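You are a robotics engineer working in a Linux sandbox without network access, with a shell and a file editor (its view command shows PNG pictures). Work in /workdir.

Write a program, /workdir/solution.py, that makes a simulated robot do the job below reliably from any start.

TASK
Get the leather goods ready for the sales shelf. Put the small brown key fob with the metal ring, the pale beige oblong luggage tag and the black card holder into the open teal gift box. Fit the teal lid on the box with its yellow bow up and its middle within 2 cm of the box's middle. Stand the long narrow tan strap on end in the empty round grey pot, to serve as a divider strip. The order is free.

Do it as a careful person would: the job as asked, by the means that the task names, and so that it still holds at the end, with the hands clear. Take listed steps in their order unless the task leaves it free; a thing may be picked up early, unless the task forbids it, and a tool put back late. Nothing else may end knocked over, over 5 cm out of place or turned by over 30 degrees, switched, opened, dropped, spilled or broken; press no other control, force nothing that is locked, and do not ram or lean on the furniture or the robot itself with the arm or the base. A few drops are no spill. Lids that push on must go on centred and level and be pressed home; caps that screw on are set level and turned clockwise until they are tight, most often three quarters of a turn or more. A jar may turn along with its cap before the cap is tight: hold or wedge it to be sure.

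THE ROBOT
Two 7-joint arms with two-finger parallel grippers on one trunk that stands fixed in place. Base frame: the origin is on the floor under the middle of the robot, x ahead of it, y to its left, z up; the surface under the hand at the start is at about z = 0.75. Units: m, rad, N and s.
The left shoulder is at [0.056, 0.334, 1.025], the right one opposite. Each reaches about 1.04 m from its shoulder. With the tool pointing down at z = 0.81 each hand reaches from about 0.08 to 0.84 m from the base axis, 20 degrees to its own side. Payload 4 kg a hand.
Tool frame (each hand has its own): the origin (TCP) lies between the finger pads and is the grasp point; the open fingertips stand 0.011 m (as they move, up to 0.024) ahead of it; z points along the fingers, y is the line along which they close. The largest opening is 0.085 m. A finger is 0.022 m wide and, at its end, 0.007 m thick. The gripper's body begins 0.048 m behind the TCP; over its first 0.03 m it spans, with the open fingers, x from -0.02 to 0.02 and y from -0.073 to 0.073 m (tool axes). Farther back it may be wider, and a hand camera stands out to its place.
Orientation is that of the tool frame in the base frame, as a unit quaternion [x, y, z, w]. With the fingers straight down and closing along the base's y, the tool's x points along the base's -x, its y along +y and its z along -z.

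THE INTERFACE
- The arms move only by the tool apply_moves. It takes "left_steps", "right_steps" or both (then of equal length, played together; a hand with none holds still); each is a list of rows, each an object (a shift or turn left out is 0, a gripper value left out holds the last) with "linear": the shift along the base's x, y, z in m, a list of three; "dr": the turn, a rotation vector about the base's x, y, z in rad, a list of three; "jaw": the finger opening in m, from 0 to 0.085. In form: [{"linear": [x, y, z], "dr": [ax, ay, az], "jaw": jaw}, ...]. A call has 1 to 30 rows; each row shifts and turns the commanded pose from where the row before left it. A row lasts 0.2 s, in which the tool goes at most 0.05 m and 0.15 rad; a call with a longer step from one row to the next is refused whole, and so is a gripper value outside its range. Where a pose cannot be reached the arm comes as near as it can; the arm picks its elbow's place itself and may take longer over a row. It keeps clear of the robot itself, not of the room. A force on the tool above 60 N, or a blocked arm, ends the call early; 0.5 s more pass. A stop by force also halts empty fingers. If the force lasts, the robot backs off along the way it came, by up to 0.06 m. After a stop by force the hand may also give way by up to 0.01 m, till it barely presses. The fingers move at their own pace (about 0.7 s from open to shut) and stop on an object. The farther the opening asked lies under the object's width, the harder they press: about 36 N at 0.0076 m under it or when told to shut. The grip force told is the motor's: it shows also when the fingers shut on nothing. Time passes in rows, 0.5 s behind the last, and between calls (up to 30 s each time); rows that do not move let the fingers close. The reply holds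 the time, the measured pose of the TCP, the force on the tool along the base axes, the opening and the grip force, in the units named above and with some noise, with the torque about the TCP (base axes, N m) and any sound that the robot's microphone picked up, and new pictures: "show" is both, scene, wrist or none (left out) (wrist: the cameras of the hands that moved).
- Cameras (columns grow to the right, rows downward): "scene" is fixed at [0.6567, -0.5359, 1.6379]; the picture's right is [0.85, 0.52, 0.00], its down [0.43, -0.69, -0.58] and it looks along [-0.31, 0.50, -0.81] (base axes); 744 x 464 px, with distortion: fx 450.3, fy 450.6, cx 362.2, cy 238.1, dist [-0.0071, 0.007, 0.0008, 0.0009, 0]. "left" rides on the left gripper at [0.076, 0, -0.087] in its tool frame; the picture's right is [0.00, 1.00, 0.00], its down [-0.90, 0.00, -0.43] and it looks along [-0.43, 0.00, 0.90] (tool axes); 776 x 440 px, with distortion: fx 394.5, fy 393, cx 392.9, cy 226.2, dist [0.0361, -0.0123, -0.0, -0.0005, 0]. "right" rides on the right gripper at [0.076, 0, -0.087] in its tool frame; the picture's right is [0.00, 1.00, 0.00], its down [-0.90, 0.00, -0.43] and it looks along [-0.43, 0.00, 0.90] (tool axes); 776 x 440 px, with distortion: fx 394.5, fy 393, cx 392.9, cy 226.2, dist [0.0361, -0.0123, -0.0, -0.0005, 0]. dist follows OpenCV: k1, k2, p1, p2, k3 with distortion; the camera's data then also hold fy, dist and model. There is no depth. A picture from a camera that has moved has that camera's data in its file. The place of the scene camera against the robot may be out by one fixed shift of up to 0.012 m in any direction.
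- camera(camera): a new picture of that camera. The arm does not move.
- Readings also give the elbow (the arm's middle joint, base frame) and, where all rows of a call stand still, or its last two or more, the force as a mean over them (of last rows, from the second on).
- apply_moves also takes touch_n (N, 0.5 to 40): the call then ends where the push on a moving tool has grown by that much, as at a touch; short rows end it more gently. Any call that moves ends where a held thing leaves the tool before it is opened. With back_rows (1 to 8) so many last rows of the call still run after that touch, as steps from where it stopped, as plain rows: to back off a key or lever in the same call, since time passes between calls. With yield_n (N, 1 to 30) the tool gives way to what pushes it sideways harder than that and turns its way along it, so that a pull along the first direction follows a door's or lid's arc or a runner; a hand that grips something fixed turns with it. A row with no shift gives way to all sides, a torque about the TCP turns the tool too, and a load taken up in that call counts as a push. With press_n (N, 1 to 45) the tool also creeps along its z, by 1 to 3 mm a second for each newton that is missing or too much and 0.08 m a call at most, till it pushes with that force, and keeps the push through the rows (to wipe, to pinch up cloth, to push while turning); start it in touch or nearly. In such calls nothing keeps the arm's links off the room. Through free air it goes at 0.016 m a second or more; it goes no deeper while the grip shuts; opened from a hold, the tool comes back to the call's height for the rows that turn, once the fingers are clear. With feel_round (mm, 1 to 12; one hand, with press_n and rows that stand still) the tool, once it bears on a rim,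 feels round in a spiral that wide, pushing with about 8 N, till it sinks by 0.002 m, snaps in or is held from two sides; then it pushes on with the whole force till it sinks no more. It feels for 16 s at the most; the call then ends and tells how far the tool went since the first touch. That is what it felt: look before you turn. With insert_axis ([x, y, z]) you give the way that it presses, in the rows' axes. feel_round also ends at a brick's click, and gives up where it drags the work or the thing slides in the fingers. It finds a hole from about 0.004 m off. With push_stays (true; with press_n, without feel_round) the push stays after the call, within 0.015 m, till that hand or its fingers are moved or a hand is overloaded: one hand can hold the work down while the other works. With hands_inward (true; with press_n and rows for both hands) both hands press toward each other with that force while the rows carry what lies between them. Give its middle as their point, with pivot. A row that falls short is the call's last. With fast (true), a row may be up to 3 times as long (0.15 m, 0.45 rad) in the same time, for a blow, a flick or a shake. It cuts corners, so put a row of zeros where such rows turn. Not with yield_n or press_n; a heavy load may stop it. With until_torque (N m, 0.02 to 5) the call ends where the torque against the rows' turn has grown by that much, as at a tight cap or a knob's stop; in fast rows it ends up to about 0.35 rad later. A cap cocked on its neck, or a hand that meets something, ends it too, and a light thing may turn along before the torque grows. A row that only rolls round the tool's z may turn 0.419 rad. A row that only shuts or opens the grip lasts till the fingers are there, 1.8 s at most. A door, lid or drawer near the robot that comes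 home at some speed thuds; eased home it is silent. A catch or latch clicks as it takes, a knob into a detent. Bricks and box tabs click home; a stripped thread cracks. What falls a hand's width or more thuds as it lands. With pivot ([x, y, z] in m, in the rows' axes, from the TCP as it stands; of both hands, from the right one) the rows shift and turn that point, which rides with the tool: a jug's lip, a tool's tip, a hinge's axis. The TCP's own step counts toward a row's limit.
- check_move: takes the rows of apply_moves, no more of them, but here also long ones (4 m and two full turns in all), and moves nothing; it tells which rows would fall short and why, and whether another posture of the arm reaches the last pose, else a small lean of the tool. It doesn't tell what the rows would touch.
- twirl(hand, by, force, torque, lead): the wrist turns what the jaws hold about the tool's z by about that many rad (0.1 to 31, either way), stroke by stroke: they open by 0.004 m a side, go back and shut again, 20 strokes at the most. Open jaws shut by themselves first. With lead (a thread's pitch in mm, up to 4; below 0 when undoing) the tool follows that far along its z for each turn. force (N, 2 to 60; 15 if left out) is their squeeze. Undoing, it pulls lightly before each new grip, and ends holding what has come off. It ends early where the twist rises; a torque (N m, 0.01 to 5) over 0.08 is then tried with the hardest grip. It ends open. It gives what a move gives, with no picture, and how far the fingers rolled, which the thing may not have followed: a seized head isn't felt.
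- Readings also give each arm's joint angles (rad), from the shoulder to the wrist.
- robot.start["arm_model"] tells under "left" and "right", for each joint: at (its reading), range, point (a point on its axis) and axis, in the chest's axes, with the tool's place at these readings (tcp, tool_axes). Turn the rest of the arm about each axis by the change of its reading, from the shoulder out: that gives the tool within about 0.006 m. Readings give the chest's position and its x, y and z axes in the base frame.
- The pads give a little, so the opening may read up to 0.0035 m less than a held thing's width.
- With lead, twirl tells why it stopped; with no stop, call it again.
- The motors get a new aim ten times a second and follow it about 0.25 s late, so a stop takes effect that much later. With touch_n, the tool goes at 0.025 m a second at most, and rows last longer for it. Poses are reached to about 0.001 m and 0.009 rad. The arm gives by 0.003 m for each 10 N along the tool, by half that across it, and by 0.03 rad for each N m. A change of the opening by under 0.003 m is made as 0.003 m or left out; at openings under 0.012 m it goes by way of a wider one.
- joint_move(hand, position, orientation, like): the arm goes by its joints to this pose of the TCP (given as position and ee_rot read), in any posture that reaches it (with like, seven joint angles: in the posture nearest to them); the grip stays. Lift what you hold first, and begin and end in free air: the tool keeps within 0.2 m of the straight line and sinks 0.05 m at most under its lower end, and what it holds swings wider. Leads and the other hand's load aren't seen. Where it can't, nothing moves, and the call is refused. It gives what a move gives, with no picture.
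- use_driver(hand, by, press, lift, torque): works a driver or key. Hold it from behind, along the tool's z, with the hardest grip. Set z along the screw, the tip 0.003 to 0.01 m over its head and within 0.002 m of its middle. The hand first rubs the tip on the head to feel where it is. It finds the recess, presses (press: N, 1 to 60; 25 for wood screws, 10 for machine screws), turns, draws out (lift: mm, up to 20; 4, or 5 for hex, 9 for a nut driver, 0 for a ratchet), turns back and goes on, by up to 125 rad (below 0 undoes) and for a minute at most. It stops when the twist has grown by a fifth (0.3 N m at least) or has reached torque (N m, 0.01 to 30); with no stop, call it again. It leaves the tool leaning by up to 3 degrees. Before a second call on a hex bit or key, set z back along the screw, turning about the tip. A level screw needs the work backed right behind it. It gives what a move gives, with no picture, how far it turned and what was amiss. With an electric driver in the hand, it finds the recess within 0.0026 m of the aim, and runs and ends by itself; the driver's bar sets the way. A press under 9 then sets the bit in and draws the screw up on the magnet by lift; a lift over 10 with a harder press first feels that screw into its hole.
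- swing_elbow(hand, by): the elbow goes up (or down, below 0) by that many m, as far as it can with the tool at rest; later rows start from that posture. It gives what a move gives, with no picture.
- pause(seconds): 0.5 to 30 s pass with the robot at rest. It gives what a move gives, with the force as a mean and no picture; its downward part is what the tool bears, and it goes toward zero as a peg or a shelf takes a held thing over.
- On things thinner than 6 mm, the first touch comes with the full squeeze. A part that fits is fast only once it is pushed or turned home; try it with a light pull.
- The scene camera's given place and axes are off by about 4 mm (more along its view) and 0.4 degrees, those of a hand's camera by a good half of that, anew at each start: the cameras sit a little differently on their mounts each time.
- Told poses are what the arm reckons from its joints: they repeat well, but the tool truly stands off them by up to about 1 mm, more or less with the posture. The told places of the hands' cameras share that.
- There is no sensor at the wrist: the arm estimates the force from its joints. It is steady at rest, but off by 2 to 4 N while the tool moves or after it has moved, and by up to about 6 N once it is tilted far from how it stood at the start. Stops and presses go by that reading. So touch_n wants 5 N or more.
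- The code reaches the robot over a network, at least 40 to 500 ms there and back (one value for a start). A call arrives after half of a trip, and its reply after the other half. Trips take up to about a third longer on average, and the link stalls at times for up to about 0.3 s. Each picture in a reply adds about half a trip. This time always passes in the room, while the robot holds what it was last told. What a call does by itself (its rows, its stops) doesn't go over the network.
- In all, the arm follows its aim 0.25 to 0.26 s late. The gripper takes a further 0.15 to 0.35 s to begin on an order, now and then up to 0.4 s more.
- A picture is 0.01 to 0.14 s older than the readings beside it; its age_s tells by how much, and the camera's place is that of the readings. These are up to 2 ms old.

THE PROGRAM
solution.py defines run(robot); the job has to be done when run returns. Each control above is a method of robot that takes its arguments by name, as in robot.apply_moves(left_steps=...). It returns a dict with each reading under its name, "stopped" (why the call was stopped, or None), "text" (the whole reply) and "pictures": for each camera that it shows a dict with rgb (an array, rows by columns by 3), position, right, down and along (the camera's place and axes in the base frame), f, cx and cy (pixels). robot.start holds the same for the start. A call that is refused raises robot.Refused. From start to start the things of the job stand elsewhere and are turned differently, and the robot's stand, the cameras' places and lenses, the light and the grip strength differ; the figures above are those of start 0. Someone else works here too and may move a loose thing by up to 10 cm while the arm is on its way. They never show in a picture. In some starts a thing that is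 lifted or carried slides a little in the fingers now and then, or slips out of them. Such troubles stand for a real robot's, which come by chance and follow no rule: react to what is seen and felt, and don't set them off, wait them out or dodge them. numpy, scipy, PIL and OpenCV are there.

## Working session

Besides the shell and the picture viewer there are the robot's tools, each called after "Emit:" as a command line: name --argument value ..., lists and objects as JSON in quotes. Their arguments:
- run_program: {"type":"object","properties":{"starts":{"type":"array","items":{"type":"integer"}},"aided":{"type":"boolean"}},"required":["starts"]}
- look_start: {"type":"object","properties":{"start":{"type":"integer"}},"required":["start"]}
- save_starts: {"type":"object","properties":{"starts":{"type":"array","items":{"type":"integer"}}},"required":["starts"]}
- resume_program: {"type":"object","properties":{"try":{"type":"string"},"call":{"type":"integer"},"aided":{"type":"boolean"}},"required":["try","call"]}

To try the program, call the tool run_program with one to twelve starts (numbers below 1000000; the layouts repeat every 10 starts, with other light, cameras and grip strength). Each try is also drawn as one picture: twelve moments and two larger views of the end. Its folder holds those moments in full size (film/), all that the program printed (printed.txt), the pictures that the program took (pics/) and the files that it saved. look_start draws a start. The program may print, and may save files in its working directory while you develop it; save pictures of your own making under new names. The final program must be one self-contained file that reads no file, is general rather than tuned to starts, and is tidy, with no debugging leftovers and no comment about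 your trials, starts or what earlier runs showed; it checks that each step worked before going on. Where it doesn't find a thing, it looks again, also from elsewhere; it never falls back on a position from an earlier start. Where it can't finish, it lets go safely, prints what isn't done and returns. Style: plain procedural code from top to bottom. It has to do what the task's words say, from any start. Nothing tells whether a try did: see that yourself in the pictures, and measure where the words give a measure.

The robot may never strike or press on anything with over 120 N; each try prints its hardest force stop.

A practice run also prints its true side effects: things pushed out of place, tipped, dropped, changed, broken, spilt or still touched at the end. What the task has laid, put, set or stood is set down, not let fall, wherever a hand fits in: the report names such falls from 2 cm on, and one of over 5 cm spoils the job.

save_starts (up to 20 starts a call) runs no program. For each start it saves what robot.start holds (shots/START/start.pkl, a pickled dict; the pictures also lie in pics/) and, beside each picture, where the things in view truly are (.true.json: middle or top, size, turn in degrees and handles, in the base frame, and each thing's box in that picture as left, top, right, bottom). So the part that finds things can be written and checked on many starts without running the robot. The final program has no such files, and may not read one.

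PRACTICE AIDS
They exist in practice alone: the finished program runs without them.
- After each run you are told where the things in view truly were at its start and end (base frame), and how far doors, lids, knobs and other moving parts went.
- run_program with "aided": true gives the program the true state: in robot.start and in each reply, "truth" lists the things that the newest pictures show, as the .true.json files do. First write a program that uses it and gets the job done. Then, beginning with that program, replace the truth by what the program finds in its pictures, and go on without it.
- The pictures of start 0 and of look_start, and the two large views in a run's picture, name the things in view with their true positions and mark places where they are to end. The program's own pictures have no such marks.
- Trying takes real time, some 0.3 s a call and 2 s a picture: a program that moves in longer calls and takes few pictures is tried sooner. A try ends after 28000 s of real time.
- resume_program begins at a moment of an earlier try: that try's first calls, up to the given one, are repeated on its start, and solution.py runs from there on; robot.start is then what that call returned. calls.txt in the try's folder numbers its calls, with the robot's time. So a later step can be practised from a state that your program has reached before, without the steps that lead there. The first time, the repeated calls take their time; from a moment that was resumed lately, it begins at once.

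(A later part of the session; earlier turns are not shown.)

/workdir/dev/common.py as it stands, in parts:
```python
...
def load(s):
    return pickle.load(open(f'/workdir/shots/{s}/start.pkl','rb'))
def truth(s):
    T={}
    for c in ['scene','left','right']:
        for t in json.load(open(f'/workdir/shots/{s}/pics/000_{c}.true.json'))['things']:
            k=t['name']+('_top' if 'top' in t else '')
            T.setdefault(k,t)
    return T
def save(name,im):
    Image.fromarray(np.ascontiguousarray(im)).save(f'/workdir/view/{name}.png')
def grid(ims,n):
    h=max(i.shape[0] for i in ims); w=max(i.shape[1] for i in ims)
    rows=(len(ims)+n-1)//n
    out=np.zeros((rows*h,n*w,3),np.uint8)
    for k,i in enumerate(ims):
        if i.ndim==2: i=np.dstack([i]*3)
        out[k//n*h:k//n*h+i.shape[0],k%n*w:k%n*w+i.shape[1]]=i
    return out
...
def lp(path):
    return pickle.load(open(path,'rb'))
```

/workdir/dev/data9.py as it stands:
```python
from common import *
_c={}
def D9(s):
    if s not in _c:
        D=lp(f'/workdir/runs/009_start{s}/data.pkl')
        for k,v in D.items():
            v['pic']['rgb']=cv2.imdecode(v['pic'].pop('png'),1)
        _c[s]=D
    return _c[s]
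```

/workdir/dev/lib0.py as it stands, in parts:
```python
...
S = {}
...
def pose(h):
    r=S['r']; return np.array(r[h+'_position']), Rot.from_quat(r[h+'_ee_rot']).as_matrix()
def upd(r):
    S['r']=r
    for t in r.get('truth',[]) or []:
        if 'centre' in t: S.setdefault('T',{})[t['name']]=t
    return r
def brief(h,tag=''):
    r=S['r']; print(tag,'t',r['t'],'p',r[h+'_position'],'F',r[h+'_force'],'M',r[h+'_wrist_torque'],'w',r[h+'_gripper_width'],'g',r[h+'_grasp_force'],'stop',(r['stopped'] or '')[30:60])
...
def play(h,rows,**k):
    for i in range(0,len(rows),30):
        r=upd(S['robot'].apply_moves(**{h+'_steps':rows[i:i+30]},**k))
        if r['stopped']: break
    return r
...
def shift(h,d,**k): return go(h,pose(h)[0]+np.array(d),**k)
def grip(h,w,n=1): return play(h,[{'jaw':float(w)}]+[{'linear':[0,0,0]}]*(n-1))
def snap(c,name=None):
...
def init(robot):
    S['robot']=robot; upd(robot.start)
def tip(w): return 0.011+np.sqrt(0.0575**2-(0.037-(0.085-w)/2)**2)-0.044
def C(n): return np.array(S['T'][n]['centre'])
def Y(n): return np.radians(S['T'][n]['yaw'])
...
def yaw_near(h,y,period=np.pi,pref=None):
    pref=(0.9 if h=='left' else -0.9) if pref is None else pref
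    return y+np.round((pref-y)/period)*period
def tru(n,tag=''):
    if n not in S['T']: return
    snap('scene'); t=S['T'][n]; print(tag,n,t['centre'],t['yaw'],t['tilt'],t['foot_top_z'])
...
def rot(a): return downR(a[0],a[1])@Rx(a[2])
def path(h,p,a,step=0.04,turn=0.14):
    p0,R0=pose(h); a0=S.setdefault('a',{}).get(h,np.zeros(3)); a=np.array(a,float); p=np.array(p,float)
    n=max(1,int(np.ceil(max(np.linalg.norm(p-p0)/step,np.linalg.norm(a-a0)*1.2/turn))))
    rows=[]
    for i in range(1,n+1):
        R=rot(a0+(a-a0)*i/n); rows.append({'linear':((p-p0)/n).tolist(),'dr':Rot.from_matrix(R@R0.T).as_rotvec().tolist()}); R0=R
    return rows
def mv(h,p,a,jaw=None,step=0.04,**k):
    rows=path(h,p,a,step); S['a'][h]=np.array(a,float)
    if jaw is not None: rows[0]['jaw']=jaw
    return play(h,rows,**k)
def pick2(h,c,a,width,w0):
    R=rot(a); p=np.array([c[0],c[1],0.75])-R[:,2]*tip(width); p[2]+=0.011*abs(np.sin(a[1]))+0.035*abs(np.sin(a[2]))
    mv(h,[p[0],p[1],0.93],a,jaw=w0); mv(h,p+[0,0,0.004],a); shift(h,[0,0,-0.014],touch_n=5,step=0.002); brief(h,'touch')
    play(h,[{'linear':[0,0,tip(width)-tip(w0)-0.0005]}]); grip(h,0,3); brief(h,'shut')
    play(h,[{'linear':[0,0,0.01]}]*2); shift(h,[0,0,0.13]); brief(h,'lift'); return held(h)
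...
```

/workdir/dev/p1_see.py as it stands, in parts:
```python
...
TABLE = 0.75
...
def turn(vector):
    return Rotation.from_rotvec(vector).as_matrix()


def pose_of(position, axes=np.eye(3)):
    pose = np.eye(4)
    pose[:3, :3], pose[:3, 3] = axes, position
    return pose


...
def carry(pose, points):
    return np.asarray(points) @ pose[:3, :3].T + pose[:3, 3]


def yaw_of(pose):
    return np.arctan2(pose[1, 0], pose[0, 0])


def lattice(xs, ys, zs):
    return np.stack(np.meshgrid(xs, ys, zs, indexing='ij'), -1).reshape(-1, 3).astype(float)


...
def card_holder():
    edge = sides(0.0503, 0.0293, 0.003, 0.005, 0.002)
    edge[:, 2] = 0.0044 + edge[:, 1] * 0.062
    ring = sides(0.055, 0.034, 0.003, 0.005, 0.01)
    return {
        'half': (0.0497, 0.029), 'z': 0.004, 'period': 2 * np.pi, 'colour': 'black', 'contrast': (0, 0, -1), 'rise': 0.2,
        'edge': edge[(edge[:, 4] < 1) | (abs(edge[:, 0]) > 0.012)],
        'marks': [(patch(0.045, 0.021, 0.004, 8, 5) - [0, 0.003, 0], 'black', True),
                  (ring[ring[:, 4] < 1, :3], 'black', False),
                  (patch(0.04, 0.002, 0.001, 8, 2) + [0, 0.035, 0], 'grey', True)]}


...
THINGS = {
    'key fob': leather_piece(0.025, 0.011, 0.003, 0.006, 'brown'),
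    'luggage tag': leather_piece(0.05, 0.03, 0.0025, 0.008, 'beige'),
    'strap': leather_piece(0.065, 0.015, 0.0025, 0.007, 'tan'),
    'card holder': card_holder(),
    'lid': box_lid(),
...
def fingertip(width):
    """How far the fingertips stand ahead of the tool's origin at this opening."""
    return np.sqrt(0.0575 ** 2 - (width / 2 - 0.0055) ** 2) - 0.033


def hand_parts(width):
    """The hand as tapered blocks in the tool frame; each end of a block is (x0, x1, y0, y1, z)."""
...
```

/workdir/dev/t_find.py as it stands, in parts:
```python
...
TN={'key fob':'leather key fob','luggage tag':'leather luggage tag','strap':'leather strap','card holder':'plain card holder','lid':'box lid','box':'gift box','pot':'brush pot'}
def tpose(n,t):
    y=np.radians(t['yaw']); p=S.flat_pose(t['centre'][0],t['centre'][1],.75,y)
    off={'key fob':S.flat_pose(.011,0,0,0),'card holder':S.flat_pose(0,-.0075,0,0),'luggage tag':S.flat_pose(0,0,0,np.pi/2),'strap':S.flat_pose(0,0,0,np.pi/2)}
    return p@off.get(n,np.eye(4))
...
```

View /workdir/view/t1.png

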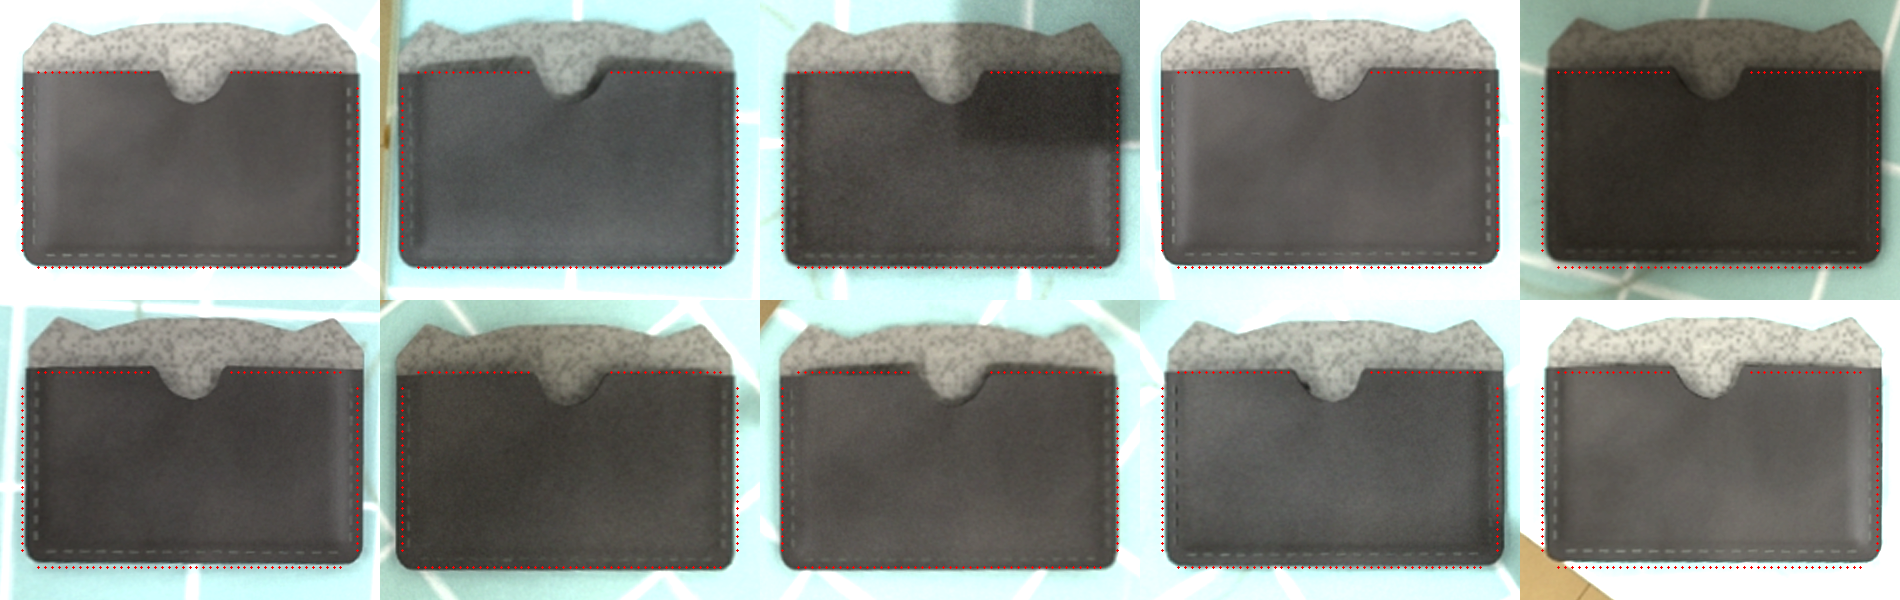

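```bash
cd /workdir/dev && python - <<'EOF'
import re
s=open('p1_see.py').read()
s=s.replace("edge[(edge[:, 4] < 1) | (abs(edge[:, 0]) > 0.012)]","edge[(edge[:, 4] < 1) | (abs(edge[:, 0]) > 0.04)]")
open('p1_see.py','w').write(s)
EOF
cat > t_room.py <<'EOF'
from t_find import *
from cal0 import TABLE
am=load(0)['arm_model']['left']; print([j['range'] for j in am['joints']] if isinstance(am,dict) and 'joints' in am else am)
print([t for t in truth(0).values() if t['name'] in('gift box','brush pot','box lid')])
def hand_points(w):
    P=[]
    for a,b in S.hand_parts(w):
        for f in np.linspace(0,1,max(2,int(abs(a[4]-b[4])/.008))):
            e=a+(b-a)*f; P.append(S.lattice(np.linspace(e[0],e[1],max(2,int((e[1]-e[0])/.012))),np.linspace(e[2],e[3],max(2,int((e[3]-e[2])/.012))),e[4:]))
    return np.vstack(P)
top_={'box':.097,'lid':.052,'pot':.085}
def clear(P,T,skip):
    c=[]
    for n,p in T.items():
        if n in skip: continue
        L=S.carry(np.linalg.inv(p),P); d=np.linalg.norm(np.maximum(abs(L[:,:2])-S.THINGS[n]['half'],0),axis=1)
        if n=='pot': d=np.hypot(L[:,0],L[:,1])-.032
        c.append((np.maximum(d,L[:,2]-top_.get(n,.005)).min(),n))
    return min(c)
for s in range(10):
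    t=truth(s); t.update(D9(20+s)['A_left']['T'] if 0 else {})
    T={n:tpose(n,t[TN[n]]) for n in TN if TN[n] in t}
    out=[]
    for n,w,offs in [('key fob',.036,[0]),('card holder',.07,[0]),('luggage tag',.072,[0]),('strap',.044,[.05])]:
        if n not in T: continue
        r=[]
        for tilt in (0,-.26,.26):
          for flip in (0,np.pi):
            R=S.turn(S.UP*(S.yaw_of(T[n])+flip))@np.diag([-1,1,-1])@S.turn([0,tilt,0])
            c=T[n][:3,3]+S.turn(S.UP*(S.yaw_of(T[n])+flip))@[-offs[0],0,0]-R[:,2]*S.fingertip(w)
            r.append(int(min(99,1e3*clear(S.carry(S.pose_of(c,R),hand_points(w)),T,[n]+(['lid','luggage tag','card holder','key fob'] if n=='strap' else []))[0])))
        out.append((n[:4],r))
    print(s,out)
EOF
python t_room.py
```

```text
{'at': [-0.73443, 0.44384, -1.5886, 1.41965, 0.45012, 1.71391, 2.35393], 'range': [[-3.05433, 3.05433], [-2.19911, 2.19911], [-3.05433, 3.05433], [0.03491, 2.53073], [-3.05433, 3.05433], [-2.04204, 2.04204], [-3.05433, 3.05433]], 'point': [[0.06, 0.33, -0.1284], [0.0564, 0.334, 0.0], [0.1192, 0.3993, 0.19], [0.1819, 0.456, 0.3827], [0.3231, 0.3061, 0.4154], [0.397, 0.2318, 0.4306], [0.3972, 0.2317, 0.2631]], 'axis': [[0.0, 0.0, -1.0], [-0.6701, 0.7423, 0.0], [0.3187, 0.2877, 0.9031], [0.6822, 0.5919, -0.4293], [0.6986, -0.701, 0.1436], [0.7082, 0.706, 0.0014], [0.0017, 0.0003, -1.0]], 'slides': [False, False, False, False, False, False, False], 'tcp': [0.3974, 0.2317, 0.1211], 'tool_axes': [[-1.0, -0.0007, -0.0017], [-0.0007, 1.0, 0.0003], [0.0017, 0.0003, -1.0]]}
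[{'name': 'gift box', 'top': [0.482, 0.11, 0.754], 'size': [0.124, 0.124], 'yaw': -161.0}, {'name': 'box lid', 'centre': [0.645, -0.113, 0.776], 'size': [0.139, 0.139, 0.052], 'yaw': -92.0, 'tilt': 0, 'foot_top_z': [0.75, 0.802], 'box': [419, 297, 512, 390]}, {'name': 'gift box', 'centre': [0.482, 0.11, 0.798], 'size': [0.131, 0.131, 0.097], 'yaw': -161.0, 'tilt': 0, 'foot_top_z': [0.75, 0.847], 'box': [409, 185, 477, 263]}, {'name': 'brush pot', 'top': [0.492, -0.356, 0.754], 'size': [0.044, 0.044], 'yaw': -87.0}, {'name': 'brush pot', 'centre': [0.492, -0.356, 0.792], 'size': [0.064, 0.064, 0.085], 'yaw': -87.0, 'tilt': 0, 'foot_top_z': [0.75, 0.835], 'box': [316, 376, 354, 425]}]
0 [('key ', [16, 16, 35, 4, 4, 28]), ('card', [87, 93, 54, 99, 99, 73]), ('lugg', [54, 54, 42, 33, 46, 42]), ('stra', [0, 0, 10, 0, 0, 0])]
1 [('key ', [28, 28, 34, 23, 23, 34]), ('card', [18, 18, 20, 15, 15, 20]), ('lugg', [-4, -4, 0, -9, -9, 0]), ('stra', [56, 0, 84, 0, 24, 10])]
2 [('key ', [89, 89, 69, 99, 99, 69]), ('card', [14, 1, 41, 0, 0, 22]), ('lugg', [42, 42, 46, 17, 31, 46]), ('stra', [72, 43, 94, 38, 57, 48])]
3 [('key ', [76, 76, 59, 89, 89, 59]), ('card', [13, 13, 0, 31, 31, 0]), ('lugg', [99, 99, 99, 99, 99, 99]), ('stra', [52, 99, 34, 99, 64, 99])]
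4 [('key ', [48, 48, 57, 37, 37, 57]), ('card', [68, 68, 54, 79, 79, 54]), ('lugg', [0, 16, 0, 17, 18, 0]), ('stra', [0, 34, 4, 57, 0, 14])]
5 [('key ', [44, 44, 45, 45, 45, 45]), ('card', [61, 61, 53, 47, 70, 53]), ('lugg', [-16, -16, -7, -17, -17, -7]), ('stra', [0, 26, 0, 51, 0, 5])]
6 [('key ', [99, 99, 99, 99, 99, 99]), ('card', [27, 27, 43, 11, 11, 43]), ('lugg', [94, 94, 94, 98, 98, 94]), ('stra', [99, 85, 99, 73, 99, 99])]
7 [('key ', [0, 0, 7, 0, 0, 7]), ('card', [99, 99, 99, 99, 99, 99]), ('lugg', [37, 37, 23, 40, 44, 23]), ('stra', [80, 27, 48, 5, 70, 48])]
8 [('key ', [99, 99, 71, 99, 99, 79]), ('card', [60, 68, 54, 72, 72, 58]), ('lugg', [37, 37, 28, 52, 52, 28]), ('stra', [77, 47, 69, 47, 65, 48])]
9 [('key ', [31, 31, 39, 25, 25, 39]), ('card', [48, 47, 58, 28, 32, 58]), ('lugg', [99, 99, 99, 99, 99, 99]), ('stra', [7, 70, 0, 99, 17, 36])]
```

```bash
cd /workdir/dev && cat > e9.py <<'EOF'
def drag(h,n,d,off=0.):
    y=Y(n); c=C(n)+off*np.array([np.cos(y),np.sin(y),0]); d=np.array([d[0],d[1],0])
    mv(h,[c[0],c[1],0.93],[0,0,0],jaw=0.0); mv(h,[c[0],c[1],0.79],[0,0,0]); shift(h,[0,0,-0.022],touch_n=5,step=0.003); brief(h,'touch')
    c0=C(n); play(h,[{'linear':(d/8).tolist()}]*8); brief(h,'dragged'); shift(h,[0,0,0.15]); snap(h); print(n,'moved',C(n)-c0,'of',d,'yaw',np.degrees(Y(n)-y))
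def run(robot):
    init(robot); lay6=C('brush pot')[0]>0.6
    mv('right',[0.4,-0.3,1.05],[0,0,0]); snap('right')
    drag('left','leather key fob',[0.0,0.03],0.011); drag('left','plain card holder',[0.02,0.02] if lay6 else [-0.03,0])
    mv('left',[0.36,0.36,1.1],[0,0,0])
    h='right'; drag(h,'leather luggage tag',[0.01,-0.03])
    n='leather strap'; drag(h,n,[0.0,0.01])
    y=yaw_near(h,Y(n)+np.pi/2,pref=-1.0); d=np.array([np.cos(y),np.sin(y),0])
    th=np.radians(0 if lay6 else 15)
    grip(h,0.044,1)
    if not pick2(h,C(n)-d*0.05,[y,-th,0],0.03,0.044): return
    tru(n); snap(h,'strap_held'); tru('brush pot'); pot=C('brush pot')
    lean=np.radians(10); tilt=np.pi/2-th-lean; end=np.array([0,0,tip(0.03)])+0.115*np.array([-np.cos(th),0,np.sin(th)])
    shift(h,[0,0,0.08])
    ok=[]
    for yy in [-180,-150,-210,-120,-240,-90,-270,-60,-30,0]:
        a=[np.radians(yy),tilt,0]; f=-np.array([np.cos(a[0]),np.sin(a[0]),0]); p=np.array([pot[0],pot[1],0.86])+f*0.006-rot(a)@end
        rows=path(h,p,a,step=0.2,turn=0.3)+[{'linear':[0,0,-0.11]}]
        t=robot.check_move(right_steps=rows)['text']; print(yy,t[:130])
        if 'every row' in t: ok.append((p,a))
    p,a=ok[0]; mv(h,p,a); brief(h,'over pot'); snap(h,'strap_over'); tru(n)
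    shift(h,[0,0,-0.104],step=0.005,touch_n=5); brief(h,'strap down'); tru(n); snap(h,'strap_down')
    grip(h,0.05,3); tru(n); shift(h,-rot(a)[:,2]*0.06,step=0.02); snap(h,'strap_done'); tru(n); robot.pause(seconds=10); tru(n)
EOF
cat lib0.py e9.py > ../solution.py
```

```text
(no output)
```

Emit:
run_program --starts '[6,2]' --aided true

```text
start 6: the program crashed; ended at 0 s after 0 calls; force stops 0; side effects: none; picture: runs/010_start6/film.png
truly, at the start (base frame, m): leather key fob middle [0.459, 0.438, 0.753], turned 176.0 degrees; gift box top [0.54, 0.1, 0.754], turned 90.0 degrees; leather luggage tag middle [0.424, -0.359, 0.751], turned -116.0 degrees; plain card holder middle [0.369, 0.162, 0.753], turned 52.0 degrees; box lid middle [0.53, -0.124, 0.776], turned -174.0 degrees; gift box middle [0.54, 0.1, 0.798], turned 90.0 degrees; leather strap middle [0.368, -0.12, 0.751], turned -81.0 degrees; brush pot top [0.73, -0.232, 0.754], turned -107.0 degrees; rivet press lever middle [0.778, 0.334, 1.039], turned to -0.0 degrees (shut 0.0, open 55.0); rivet press ram middle [0.74, 0.3, 0.895], slid to -0.0 (shut 0.0, open 0.026); brown whisker middle [0.638, 0.205, 0.756], turned -62.0 degrees; brown whisker middle [0.644, 0.155, 0.756], turned 74.0 degrees; brown nose middle [0.651, 0.181, 0.755], turned 96.0 degrees; brown cat holder middle [0.643, 0.18, 0.753], turned 96.0 degrees; crooked brown whisker middle [0.659, 0.209, 0.756], turned 144.0 degrees; brown whisker middle [0.663, 0.157, 0.756], turned -62.0 degrees
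truly, at the end (base frame, m): leather key fob middle [0.459, 0.438, 0.753], turned 176.0 degrees; gift box top [0.54, 0.1, 0.754], turned 90.0 degrees; leather luggage tag middle [0.424, -0.359, 0.751], turned -116.0 degrees; plain card holder middle [0.369, 0.162, 0.753], turned 52.0 degrees; box lid middle [0.53, -0.124, 0.776], turned -174.0 degrees; gift box middle [0.54, 0.1, 0.798], turned 90.0 degrees; leather strap middle [0.368, -0.12, 0.751], turned -81.0 degrees; brush pot top [0.73, -0.232, 0.754], turned -107.0 degrees; rivet press lever middle [0.778, 0.334, 1.039], turned to -0.0 degrees (shut 0.0, open 55.0); rivet press ram middle [0.74, 0.3, 0.895], slid to -0.0 (shut 0.0, open 0.026); brown whisker middle [0.638, 0.205, 0.756], turned -62.0 degrees; brown whisker middle [0.644, 0.155, 0.756], turned 74.0 degrees; brown nose middle [0.651, 0.181, 0.755], turned 96.0 degrees; brown cat holder middle [0.643, 0.18, 0.753], turned 96.0 degrees; crooked brown whisker middle [0.659, 0.209, 0.756], turned 144.0 degrees; brown whisker middle [0.663, 0.157, 0.756], turned -62.0 degrees
truly, parts that move: rivet press lever turns from 0 (shut) to 55 (open) degrees: -0 at the start, -0 to -0 on the way, -0 at the end; rivet press ram slides from 0 (shut) to 26 (open) mm: -0 at the start, -0 to -0 on the way, -0 at the end
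Traceback (most recent call last):
  File "solution.py", line 112, in run
    init(robot); lay6=C('brush pot')[0]>0.6
                      ~^^^^^^^^^^^^^
  File "solution.py", line 48, in C
    def C(n): return np.array(S['T'][n]['centre'])
                              ~~~~~~^^^
KeyError: 'brush pot'

start 2: the program ran to its end; ended at 103 s after 62 calls; force stops 0; side effects: none; picture: runs/010_start2/film.png
truly, at the start (base frame, m): leather key fob middle [0.387, 0.355, 0.753], turned 179.0 degrees; gift box top [0.59, 0.1, 0.754], turned 90.0 degrees; leather luggage tag middle [0.434, -0.137, 0.751], turned -45.0 degrees; plain card holder middle [0.523, 0.244, 0.753], turned -88.0 degrees; box lid middle [0.612, -0.141, 0.776], turned 179.0 degrees; gift box middle [0.59, 0.1, 0.798], turned 90.0 degrees; leather strap middle [0.402, 0.027, 0.751], turned -10.0 degrees; brush pot top [0.457, -0.386, 0.754], turned -147.0 degrees; brush pot middle [0.457, -0.386, 0.792], turned -147.0 degrees; brown whisker middle [0.688, 0.204, 0.756], turned -62.0 degrees; brown whisker middle [0.694, 0.155, 0.756], turned 74.0 degrees; brown nose middle [0.701, 0.181, 0.755], turned 96.0 degrees; brown cat holder middle [0.694, 0.18, 0.753], turned 96.0 degrees; rivet press ram middle [0.79, 0.3, 0.895], slid to -0.0 (shut 0.0, open 0.026); rivet press lever middle [0.828, 0.334, 1.039], turned to -0.0 degrees (shut 0.0, open 55.0); crooked brown whisker middle [0.709, 0.209, 0.756], turned 144.0 degrees
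truly, at the end (base frame, m): leather key fob middle [0.386, 0.355, 0.753], turned 179.0 degrees; gift box top [0.59, 0.1, 0.754], turned 90.0 degrees; leather luggage tag middle [0.434, -0.14, 0.751], turned -45.0 degrees; plain card holder middle [0.52, 0.244, 0.753], turned -88.0 degrees; box lid middle [0.612, -0.141, 0.776], turned 179.0 degrees; gift box middle [0.59, 0.1, 0.798], turned 90.0 degrees; leather strap middle [0.476, -0.378, 0.818], turned -67.0 degrees; brush pot top [0.457, -0.386, 0.754], turned -147.0 degrees; brush pot middle [0.457, -0.386, 0.792], turned -147.0 degrees; folded faux leather middle [0.793, -0.521, 0.758], its own corners [[0.944, -0.558, 0.761], [0.952, -0.716, 0.754], [0.645, -0.716, 0.755], [0.645, -0.72, 0.761]], 59% lying open; faux leather sheet middle [0.792, -0.525, 0.753], its own corners [[0.934, -0.712, 0.753], [0.943, -0.336, 0.753], [0.645, -0.342, 0.753], [0.645, -0.712, 0.753]], 100% lying open; faux leather sheet middle [0.793, -0.524, 0.751], its own corners [[0.934, -0.712, 0.751], [0.946, -0.333, 0.751], [0.645, -0.34, 0.751], [0.645, -0.712, 0.751]], 100% lying open; folded leather liner sheet middle [0.799, -0.533, 0.759], its own corners [[0.949, -0.72, 0.758], [0.95, -0.716, 0.757], [0.645, -0.716, 0.757], [0.645, -0.72, 0.759]], 52% lying open
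truly, parts that move: rivet press ram slides from 0 (shut) to 26 (open) mm: -0 at the start, -0 to -0 on the way, -0 at the end; rivet press lever turns from 0 (shut) to 55 (open) degrees: -0 at the start, -0 to -0 on the way, -0 at the end
force on the tool changed 
dragged t 22.7 p [0.493, 0.2444, 0.7776] F [1.7, -0.5, 0.6] M [0.23, 0.25, 0.1] w 0.0 g 14.2 stop 
plain card holder moved [-0.004  0.     0.   ] of [-0.03  0.    0.  ] yaw 0.0
touch t 33.8 p [0.4347, -0.1368, 0.7766] F [0.8, -0.3, -0.4] M [-0.05, 0.17, 0.01] w 0.0 g 12.9 stop  the force on the tool changed
dragged t 36.3 p [0.4439, -0.1681, 0.7768] F [0.3, 1.1, -0.8] M [-0.2, 0.15, -0.14] w 0.0 g 18.1 stop 
leather luggage tag moved [ 0.    -0.003  0.   ] of [ 0.01 -0.03  0.  ] yaw 0.0
touch t 45.8 p [0.4015, 0.028, 0.7766] F [-0.4, 0.5, 0.2] M [-0.07, 0.03, -0.16] w 0.0 g 13.1 stop  the force on the tool changed
dragged t 48.3 p [0.4023, 0.0375, 0.7765] F [0.0, 0.9, -0.3] M [-0.09, -0.03, -0.19] w 0.0 g 18.9 stop 
leather strap moved [0.    0.001 0.   ] of [0.   0.01 0.  ] yaw 0.0
touch t 60.4 p [0.412, 0.0832, 0.7738] F [-1.5, 1.1, -1.3] M [-0.24, -0.03, 0.04] w 0.0441 g 0.5 stop  the force on the tool changed
shut t 64.3 p [0.4116, 0.0833, 0.7756] F [-1.8, 0.2, 1.1] M [-0.04, -0.15, 0.07] w 0.0293 g 23.0 stop 
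lift t 67.4 p [0.4108, 0.0832, 0.9246] F [-0.4, 0.1, -1.0] M [-0.23, 0.1, -0.01] w 0.0293 g 22.5 stop 
 leather strap [0.401, 0.028, 0.9] -10.0 0 [0.899, 0.902]
 brush pot [0.457, -0.386, 0.792] -147.0 0 [0.75, 0.835]
-180 right hand would fall short: row 7, 8, 9 (row 7: joint 4 at its end (1 is at the shoulder); short by 0.038 m and 0.157 rad; no cle
-150 every row is in reach
-210 right hand would fall short: row 9, 10, 11 (row 9: joint 4 at its end (1 is at the shoulder); short by 0.042 m and 0.209 rad; no c
-120 every row is in reach
-240 every row is in reach
-90 every row is in reach
-270 every row is in reach
-60 every row is in reach
-30 right hand would fall short: row 8, 9 (row 8: joint 6 at its end (1 is at the shoulder); short by 0.039 m and 0.157 rad; no clear 
0 right hand would fall short: row 8, 9, 10 (row 8: joint 6 at its end (1 is at the shoulder); short by 0.031 m and 0.14 rad; no cle
over pot t 79.2 p [0.4605, -0.3825, 0.9833] F [-0.5, 0.8, -0.5] M [0.03, 0.18, -0.32] w 0.0293 g 22.5 stop 
 leather strap [0.472, -0.375, 0.923] -60.0 80 [0.859, 0.988]
strap down t 85.8 p [0.4625, -0.3845, 0.9045] F [1.3, 0.8, 1.0] M [-0.04, 0.4, -0.37] w 0.0293 g 23.1 stop 
 leather strap [0.474, -0.377, 0.845] -60.0 80 [0.78, 0.909]
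 leather strap [0.476, -0.378, 0.818] -67.0 83 [0.753, 0.883]
 leather strap [0.476, -0.378, 0.818] -67.0 83 [0.753, 0.883]
 leather strap [0.476, -0.378, 0.818] -67.0 83 [0.753, 0.883]
```

```bash
cd /workdir/runs/010_start2 && head -8 printed.txt; tail -14 calls.txt | cut -c1-400; cd ../../dev; python -c "
from common import *
ims=[]
for n in ['strap_held','strap_over','strap_down','strap_done']:
    d=lp('../runs/010_start2/'+n+'.pkl'); ims.append(d['pic']['rgb']); print(d['r']['text'][:900] if n=='strap_down' else '', d['r']['right_joint angles'])
save('t1',grid(ims,2))"
```

```text
touch t 9.3 p [0.3762, 0.3565, 0.7801] F [0.5, 0.0, 1.4] M [0.0, 0.09, 0.2] w 0.0 g 13.5 stop the force on the tool changed 
dragged t 11.8 p [0.3762, 0.387, 0.7805] F [-0.8, -1.5, -1.3] M [0.12, -0.27, 0.08] w 0.0 g 13.9 stop 
leather key fob moved [0. 0. 0.] of [0.   0.03 0.  ] yaw 0.0
touch t 20.1 p [0.5232, 0.2445, 0.7775] F [0.1, -0.4, 1.1] M [-0.03, 0.05, 0.13] w 0.0 g 13.1 stop the force on the tool changed 
dragged t 22.7 p [0.493, 0.2444, 0.7776] F [1.7, -0.5, 0.6] M [0.23, 0.25, 0.1] w 0.0 g 14.2 stop 
plain card holder moved [-0.004  0.     0.   ] of [-0.03  0.    0.  ] yaw 0.0
touch t 33.8 p [0.4347, -0.1368, 0.7766] F [0.8, -0.3, -0.4] M [-0.05, 0.17, 0.01] w 0.0 g 12.9 stop  the force on the tool changed
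dragged t 36.3 p [0.4439, -0.1681, 0.7768] F [0.3, 1.1, -0.8] M [-0.2, 0.15, -0.14] w 0.0 g 18.1 stop 
49 74.0 s check_move
50 79.2 s apply_moves
51 79.6 s camera
52 80.3 s camera
53 85.8 s apply_moves
54 86.1 s camera
55 86.7 s camera
56 88.9 s apply_moves
57 89.2 s camera
58 90.5 s apply_moves
59 90.9 s camera
60 91.6 s camera
61 102.7 s pause
62 103.0 s camera
 [0.817, 0.845, -0.265, 1.016, 0.293, 1.548, 0.335]
 [-1.401, 0.48, -0.667, 2.447, -1.602, 0.801, 2.826]
t: 85.8
left_position: [0.3608, 0.3597, 1.1001]
left_ee_rot: [-0.003, 1.0, 0.0, -0.003]
left_force: [1.0, 1.0, -0.6]
left_wrist_torque: [-0.15, 0.12, 0.13]
left_gripper_width: 0.0
left_grasp_force: 13.4
left_joint angles: [-1.524, 0.159, -1.587, 1.679, 0.161, 1.471, 3.056]
left_elbow: [0.0509, 0.3912, 1.4408]
right_position: [0.4625, -0.3845, 0.9045]
right_ee_rot: [0.816, 0.216, 0.517, -0.143]
right_force: [1.3, 0.8, 1.0]
right_wrist_torque: [-0.04, 0.4, -0.37]
right_gripper_width: 0.0293
right_grasp_force: 23.1
right_joint angles: [-0.124, 1.045, 1.173, 2.525, -1.632, 2.053, 3.06]
right_elbow: [0.423, -0.3838, 1.2311]
right hand out of reach, approached as far as the arm can: row 17 (row 17: joint 4, 6, 7 at its end (1 is at the shoulder); short by 0.006 m and 0.0 rad)
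right joints allow a turn about the tool's z of: [6.109, 0.0]
chest position: [-0.0001, -0.0002, 1.0248]
chest axes: [[ [-0.124, 1.045, 1.173, 2.525, -1.632, 2.053, 3.06]
 [-0.134, 1.023, 1.197, 2.529, -1.592, 2.04, 3.063]
```

View /workdir/view/t1.png

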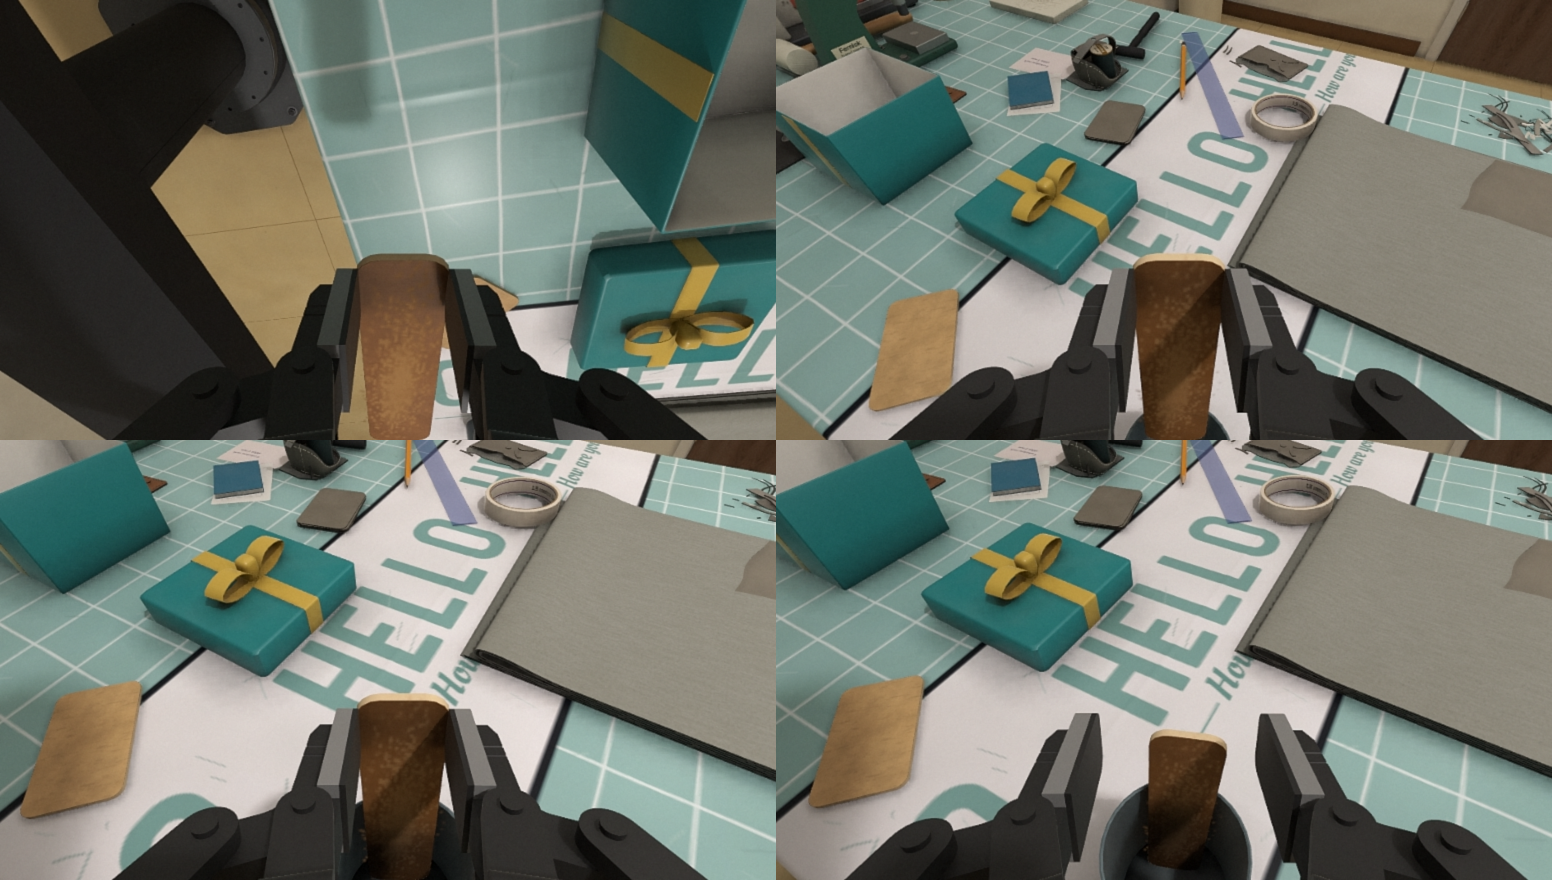

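```bash
cd /workdir
cd dev && cat > t_pose.py <<'EOF'
from t_find import *
D=D9(22)
print({k:v for k,v in D['B_left']['pic'].items() if k!='rgb'})
for s in (22,25):
  D=D9(s)
  for h in('left','right'):
    M=[];E=[]
    for k,v in D.items():
        if not k.endswith(h): continue
        p=v['pic']; C=S.pose_of(p['position'],np.array([p['right'],p['down'],p['along']]).T); T=S.pose_of(*v['pose']); m=np.linalg.inv(T)@C
        M.append(np.r_[m[:3,3],Rot.from_matrix(m[:3,:3]@(M0.T if M else m[:3,:3].T)).as_rotvec()]); M0=m[:3,:3] if len(M)==1 else M0
        if k[1]!='_':
            c=v['T'][k.split('_')[0]]['centre']; E.append(np.r_[T[:2,3]-c[:2],T[2,3]-(.96 if '_hi' in k else .9 if 'gift' in k else .865),T[:2,2]]*1e3)
    print(s,h,np.mean(M,0),np.std(M,0)*1e3); print(np.round(E,1).tolist())
EOF
python t_pose.py
```

```text
{'position': array([0.3751, 0.2497, 1.1866]), 'right': array([0.0048, 1.    , 0.0006]), 'down': array([ 0.9059, -0.0046,  0.4235]), 'along': array([ 0.4235, -0.0014, -0.9059]), 'f': 394.5, 'cx': 392.9, 'cy': 226.2, 'fy': 393.0, 'dist': array([ 0.0361, -0.0123, -0.    , -0.0005,  0.    ]), 'model': 'radial', 'age_s': 0.054}
22 left [ 0.0761  0.0001 -0.0867  0.0011 -0.0023 -0.0015] [0.515  0.5538 0.2654 1.8802 2.4337 1.4438]
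[[-0.1, 0.1, -0.1, 0.1, 8.0], [-0.3, -0.2, 0.4, -6.0, -4.0], [0.8, -0.8, -0.3, 0.0, -0.0], [-0.8, 0.4, -0.7, 2.8, 0.0], [-1.0, 0.0, -2.1, -4.0, 6.0], [0.0, -0.5, 1.2, -0.0, -2.0]]
22 right [ 0.0758 -0.     -0.0866 -0.0032  0.0008  0.0015] [0.3313 0.5747 0.2489 1.9923 2.1386 1.0788]
[[-0.4, -0.5, -0.3, 0.0, 4.0], [0.3, 0.4, 0.2, 0.0, -4.0], [0.9, 0.1, 0.2, 4.9, -6.6], [0.6, 0.8, 0.9, -3.4, 2.9], [1.5, 0.7, -0.7, -8.2, 3.6], [-0.5, -0.3, -0.5, 0.0, 0.0], [-0.7, -0.3, 0.4, -4.0, 4.0], [0.0, 0.4, 0.0, 1.9, -6.0], [-1.1, -0.8, 0.0, 9.6, 2.8], [0.4, 0.7, -0.6, -6.0, -8.0]]
25 left [ 0.0758 -0.0004 -0.0865  0.     -0.     -0.0002] [0.7078 0.4373 0.1705 0.7745 0.8067 0.813 ]
[[-0.1, -0.6, -0.2, 1.1, 1.7], [-1.0, 0.0, -1.1, -1.7, 1.1], [-0.1, 0.4, -0.3, -1.3, -4.3], [0.0, 0.3, -0.6, -5.7, -0.2], [0.1, -0.6, -0.3, -0.0, -2.0], [0.2, 0.2, -0.5, -2.0, 10.0]]
25 right [ 0.0756 -0.0002 -0.0865 -0.0013  0.0005 -0.0001] [0.4348 0.5609 0.2231 0.869  0.7811 0.7973]
[[-0.1, -0.4, 0.0, -0.0, -6.0], [-1.0, -0.6, 0.0, 6.0, 6.0], [-0.3, -0.1, 0.8, -1.7, 1.1], [0.0, 1.1, -0.4, -3.8, -2.3], [-1.7, -0.2, 0.3, -3.3, 2.3], [1.3, -0.2, 0.5, -3.3, 2.3], [0.4, 0.3, 0.0, 2.4, -1.5], [0.0, 0.3, -0.6, -0.9, 3.9], [-0.2, -0.3, -0.1, 1.8, 4.1], [0.2, 1.4, -0.4, -5.7, -6.3]]
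```

```bash
cd /workdir/dev && cat > e10.py <<'EOF'
A={}
def cmv(h,st,step=0.04,**k):
    st=np.array(st,float); s0=A[h]; d=st-s0; n=int(np.ceil(max(np.linalg.norm(d[:3])/step,abs(d[3:]).sum()/0.14,1e-9)))
    X=[rot(s0[3:]+d[3:]*i/n) for i in range(n+1)]
    play(h,[{'linear':(d[:3]/n).tolist(),'dr':Rot.from_matrix(b@a.T).as_rotvec().tolist()} for a,b in zip(X,X[1:])],**k); A[h]=st
def err(h):
    p,R=pose(h); return np.round(np.r_[p-A[h][:3],Rot.from_matrix(R@rot(A[h][3:]).T).as_rotvec()]*1e3,1).tolist()
def drag(h,n,d,press,off=0.):
    y=Y(n); c=C(n)+off*np.array([np.cos(y),np.sin(y),0]); d=np.array([d[0],d[1],0])
    mv(h,[c[0],c[1],0.93],[0,0,0],jaw=0.0); mv(h,[c[0],c[1],0.79],[0,0,0]); shift(h,[0,0,-0.022],touch_n=5,step=0.003)
    c0=C(n); play(h,[{'linear':[0,0,-press]}]+[{'linear':(d/8).tolist()}]*8); brief(h,'dragged'); shift(h,[0,0,0.15]); snap(h); print(n,'moved',C(n)-c0,'of',d,'yaw',np.degrees(Y(n)-y))
def run(robot):
    init(robot); h='right'; A[h]=np.r_[pose(h)[0],0,0,0]
    for st,k in [([.55,-.05,.95,-.8,0,0],{}),([.56,-.05,.95,-.8,0,0],{}),([.561,-.051,.95,-.81,0,0],{}),([.561,-.051,.91,-.81,0,0],{'touch_n':6,'step':.005}),([.561,-.051,.88,-.81,0,0],{'touch_n':6,'step':.005}),([.4,-.3,.95,-2.8,0,0],{}),([.4,-.3,.9,-2.8,0,0],{})]:
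        cmv(h,st,**k); a=err(h); upd(robot.pause(seconds=0.5)); b=err(h); upd(robot.pause(seconds=2)); print(a,b,err(h))
    cmv(h,[.4,-.3,1.0,0.3,0,0]); cmv(h,[.4,-.3,1.0,2.2,0,0]); print(S['r']['stopped'],err(h),S['r']['text'][700:1000]); cmv(h,[.4,-.3,1.0,0,0,0]); print(err(h))
    mv('right',[0.4,-0.3,1.05],[0,0,0]); snap('right')
    drag('left','leather key fob',[0.03,0.0],0.002,0.011); drag('left','plain card holder',[-0.03,0],0.002)
    mv('left',[0.36,0.36,1.1],[0,0,0])
    drag(h,'leather luggage tag',[0.01,-0.03],0.003); drag(h,'leather strap',[0.03,0.0],0.0015)
EOF
cat lib0.py e10.py > ../solution.py
```

```text
(no output)
```

Emit:
run_program --starts '[2]' --aided true

```text
start 2: the program crashed; ended at 57 s after 25 calls; force stops 0; side effects: none; picture: runs/011_start2/film.png
truly, at the start (base frame, m): leather key fob middle [0.387, 0.355, 0.753], turned 179.0 degrees; gift box top [0.59, 0.1, 0.754], turned 90.0 degrees; leather luggage tag middle [0.434, -0.137, 0.751], turned -45.0 degrees; plain card holder middle [0.523, 0.244, 0.753], turned -88.0 degrees; box lid middle [0.612, -0.141, 0.776], turned 179.0 degrees; gift box middle [0.59, 0.1, 0.798], turned 90.0 degrees; leather strap middle [0.402, 0.027, 0.751], turned -10.0 degrees; brush pot top [0.457, -0.386, 0.754], turned -147.0 degrees; brush pot middle [0.457, -0.386, 0.792], turned -147.0 degrees; brown whisker middle [0.688, 0.204, 0.756], turned -62.0 degrees; brown whisker middle [0.694, 0.155, 0.756], turned 74.0 degrees; brown nose middle [0.701, 0.181, 0.755], turned 96.0 degrees; brown cat holder middle [0.694, 0.18, 0.753], turned 96.0 degrees; rivet press ram middle [0.79, 0.3, 0.895], slid to -0.0 (shut 0.0, open 0.026); rivet press lever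 middle [0.828, 0.334, 1.039], turned to -0.0 degrees (shut 0.0, open 55.0); crooked brown whisker middle [0.709, 0.209, 0.756], turned 144.0 degrees
truly, at the end (base frame, m): leather key fob middle [0.387, 0.355, 0.753], turned 179.0 degrees; gift box top [0.59, 0.1, 0.754], turned 90.0 degrees; leather luggage tag middle [0.434, -0.137, 0.751], turned -45.0 degrees; plain card holder middle [0.523, 0.244, 0.753], turned -88.0 degrees; box lid middle [0.612, -0.141, 0.776], turned 179.0 degrees; gift box middle [0.59, 0.1, 0.798], turned 90.0 degrees; leather strap middle [0.402, 0.027, 0.751], turned -10.0 degrees; brush pot top [0.457, -0.386, 0.754], turned -147.0 degrees; brush pot middle [0.457, -0.386, 0.792], turned -147.0 degrees; brown whisker middle [0.688, 0.204, 0.756], turned -62.0 degrees; brown whisker middle [0.694, 0.155, 0.756], turned 74.0 degrees; brown nose middle [0.701, 0.181, 0.755], turned 96.0 degrees; brown cat holder middle [0.694, 0.18, 0.753], turned 96.0 degrees; rivet press ram middle [0.79, 0.3, 0.895], slid to -0.0 (shut 0.0, open 0.026); rivet press lever middle [0.828, 0.334, 1.039], turned to -0.0 degrees (shut 0.0, open 55.0); crooked brown whisker middle [0.709, 0.209, 0.756], turned 144.0 degrees
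truly, parts that move: rivet press ram slides from 0 (shut) to 26 (open) mm: -0 at the start, -0 to -0 on the way, -0 at the end; rivet press lever turns from 0 (shut) to 55 (open) degrees: -0 at the start, -0 to -0 on the way, -0 at the end
[0.3, 0.5, 0.0, -1.8, 0.8, -3.7] [0.3, -0.1, -0.4, 0.0, 0.0, -3.0] [0.3, -0.1, -0.5, 0.0, 0.0, -3.0]
[-0.1, 0.0, 0.0, 0.8, 1.8, -3.0] [-0.2, -0.3, 0.1, 0.0, 0.0, -3.0] [-0.3, -0.3, -0.1, 0.0, 0.0, -3.0]
[-0.4, -0.1, 0.0, 0.0, 0.0, -1.9] [-0.5, 0.0, 0.1, 0.0, 0.0, -1.9] [-0.5, 0.0, 0.1, 0.0, 0.0, -1.9]
[0.1, 0.4, -0.7, 0.0, 0.0, -1.9] [0.1, 0.7, -0.4, 0.0, 0.0, -1.9] [0.1, 0.6, -0.5, 0.0, 0.0, -1.9]
[0.0, -0.3, -0.6, -1.8, 0.8, -1.9] [0.0, -0.2, -0.3, 0.0, 0.0, -1.9] [0.0, -0.2, -0.4, 0.0, 0.0, -1.9]
[0.4, -0.3, 0.5, 1.0, -5.9, -2.1] [0.6, 0.1, 0.2, -1.3, -4.3, 0.2] [0.6, 0.1, 0.2, -1.3, -4.3, 0.2]
[-0.2, -0.1, -0.2, -0.3, 2.0, 0.2] [0.1, -0.2, 0.3, -2.0, -0.3, 0.2] [0.0, -0.2, 0.2, -2.0, -0.3, 0.2]
None [-0.2, 0.7, -1.4, 3.7, -1.9, -813.3] nt 6, 7 at its end (1 is at the shoulder); short by 0.001 m and 0.122 rad)
right joints allow a turn about the tool's z of: [6.283, 0.0]
chest position: [-0.0001, -0.0002, 1.0248]
chest axes: [[1.0, 0.0, 0.0], [0.0, 1.0, 0.0], [0.0, 0.0, 1.0]]
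[-0.1, 0.7, -1.1, -2.1, -4.1, -811.9]
Traceback (most recent call last):
  File "solution.py", line 123, in run
    mv('right',[0.4,-0.3,1.05],[0,0,0]); snap('right')
    ~~^^^^^^^^^^^^^^^^^^^^^^^^^^^^^^^^^
  File "solution.py", line 93, in mv
    return play(h,rows,**k)
  File "solution.py", line 29, in play
    r=upd(S['robot'].apply_moves(**{h+'_steps':rows[i:i+30]},**k))
          ~~~~~~~~~~~~~~~~~~~~~~^^^^^^^^^^^^^^^^^^^^^^^^^^^^^^^^^
Refused: row 1 steps farther than a row can; nothing moved
```

```bash
cd /workdir/runs && head -12 011_start2/printed.txt | cut -c1-420
```

```text
[0.3, 0.5, 0.0, -1.8, 0.8, -3.7] [0.3, -0.1, -0.4, 0.0, 0.0, -3.0] [0.3, -0.1, -0.5, 0.0, 0.0, -3.0]
[-0.1, 0.0, 0.0, 0.8, 1.8, -3.0] [-0.2, -0.3, 0.1, 0.0, 0.0, -3.0] [-0.3, -0.3, -0.1, 0.0, 0.0, -3.0]
[-0.4, -0.1, 0.0, 0.0, 0.0, -1.9] [-0.5, 0.0, 0.1, 0.0, 0.0, -1.9] [-0.5, 0.0, 0.1, 0.0, 0.0, -1.9]
[0.1, 0.4, -0.7, 0.0, 0.0, -1.9] [0.1, 0.7, -0.4, 0.0, 0.0, -1.9] [0.1, 0.6, -0.5, 0.0, 0.0, -1.9]
[0.0, -0.3, -0.6, -1.8, 0.8, -1.9] [0.0, -0.2, -0.3, 0.0, 0.0, -1.9] [0.0, -0.2, -0.4, 0.0, 0.0, -1.9]
[0.4, -0.3, 0.5, 1.0, -5.9, -2.1] [0.6, 0.1, 0.2, -1.3, -4.3, 0.2] [0.6, 0.1, 0.2, -1.3, -4.3, 0.2]
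[-0.2, -0.1, -0.2, -0.3, 2.0, 0.2] [0.1, -0.2, 0.3, -2.0, -0.3, 0.2] [0.0, -0.2, 0.2, -2.0, -0.3, 0.2]
None [-0.2, 0.7, -1.4, 3.7, -1.9, -813.3] nt 6, 7 at its end (1 is at the shoulder); short by 0.001 m and 0.122 rad)
right joints allow a turn about the tool's z of: [6.283, 0.0]
chest position: [-0.0001, -0.0002, 1.0248]
chest axes: [[1.0, 0.0, 0.0], [0.0, 1.0, 0.0], [0.0, 0.0, 1.0]]
[-0.1, 0.7, -1.1, -2.1, -4.1, -811.9]
```

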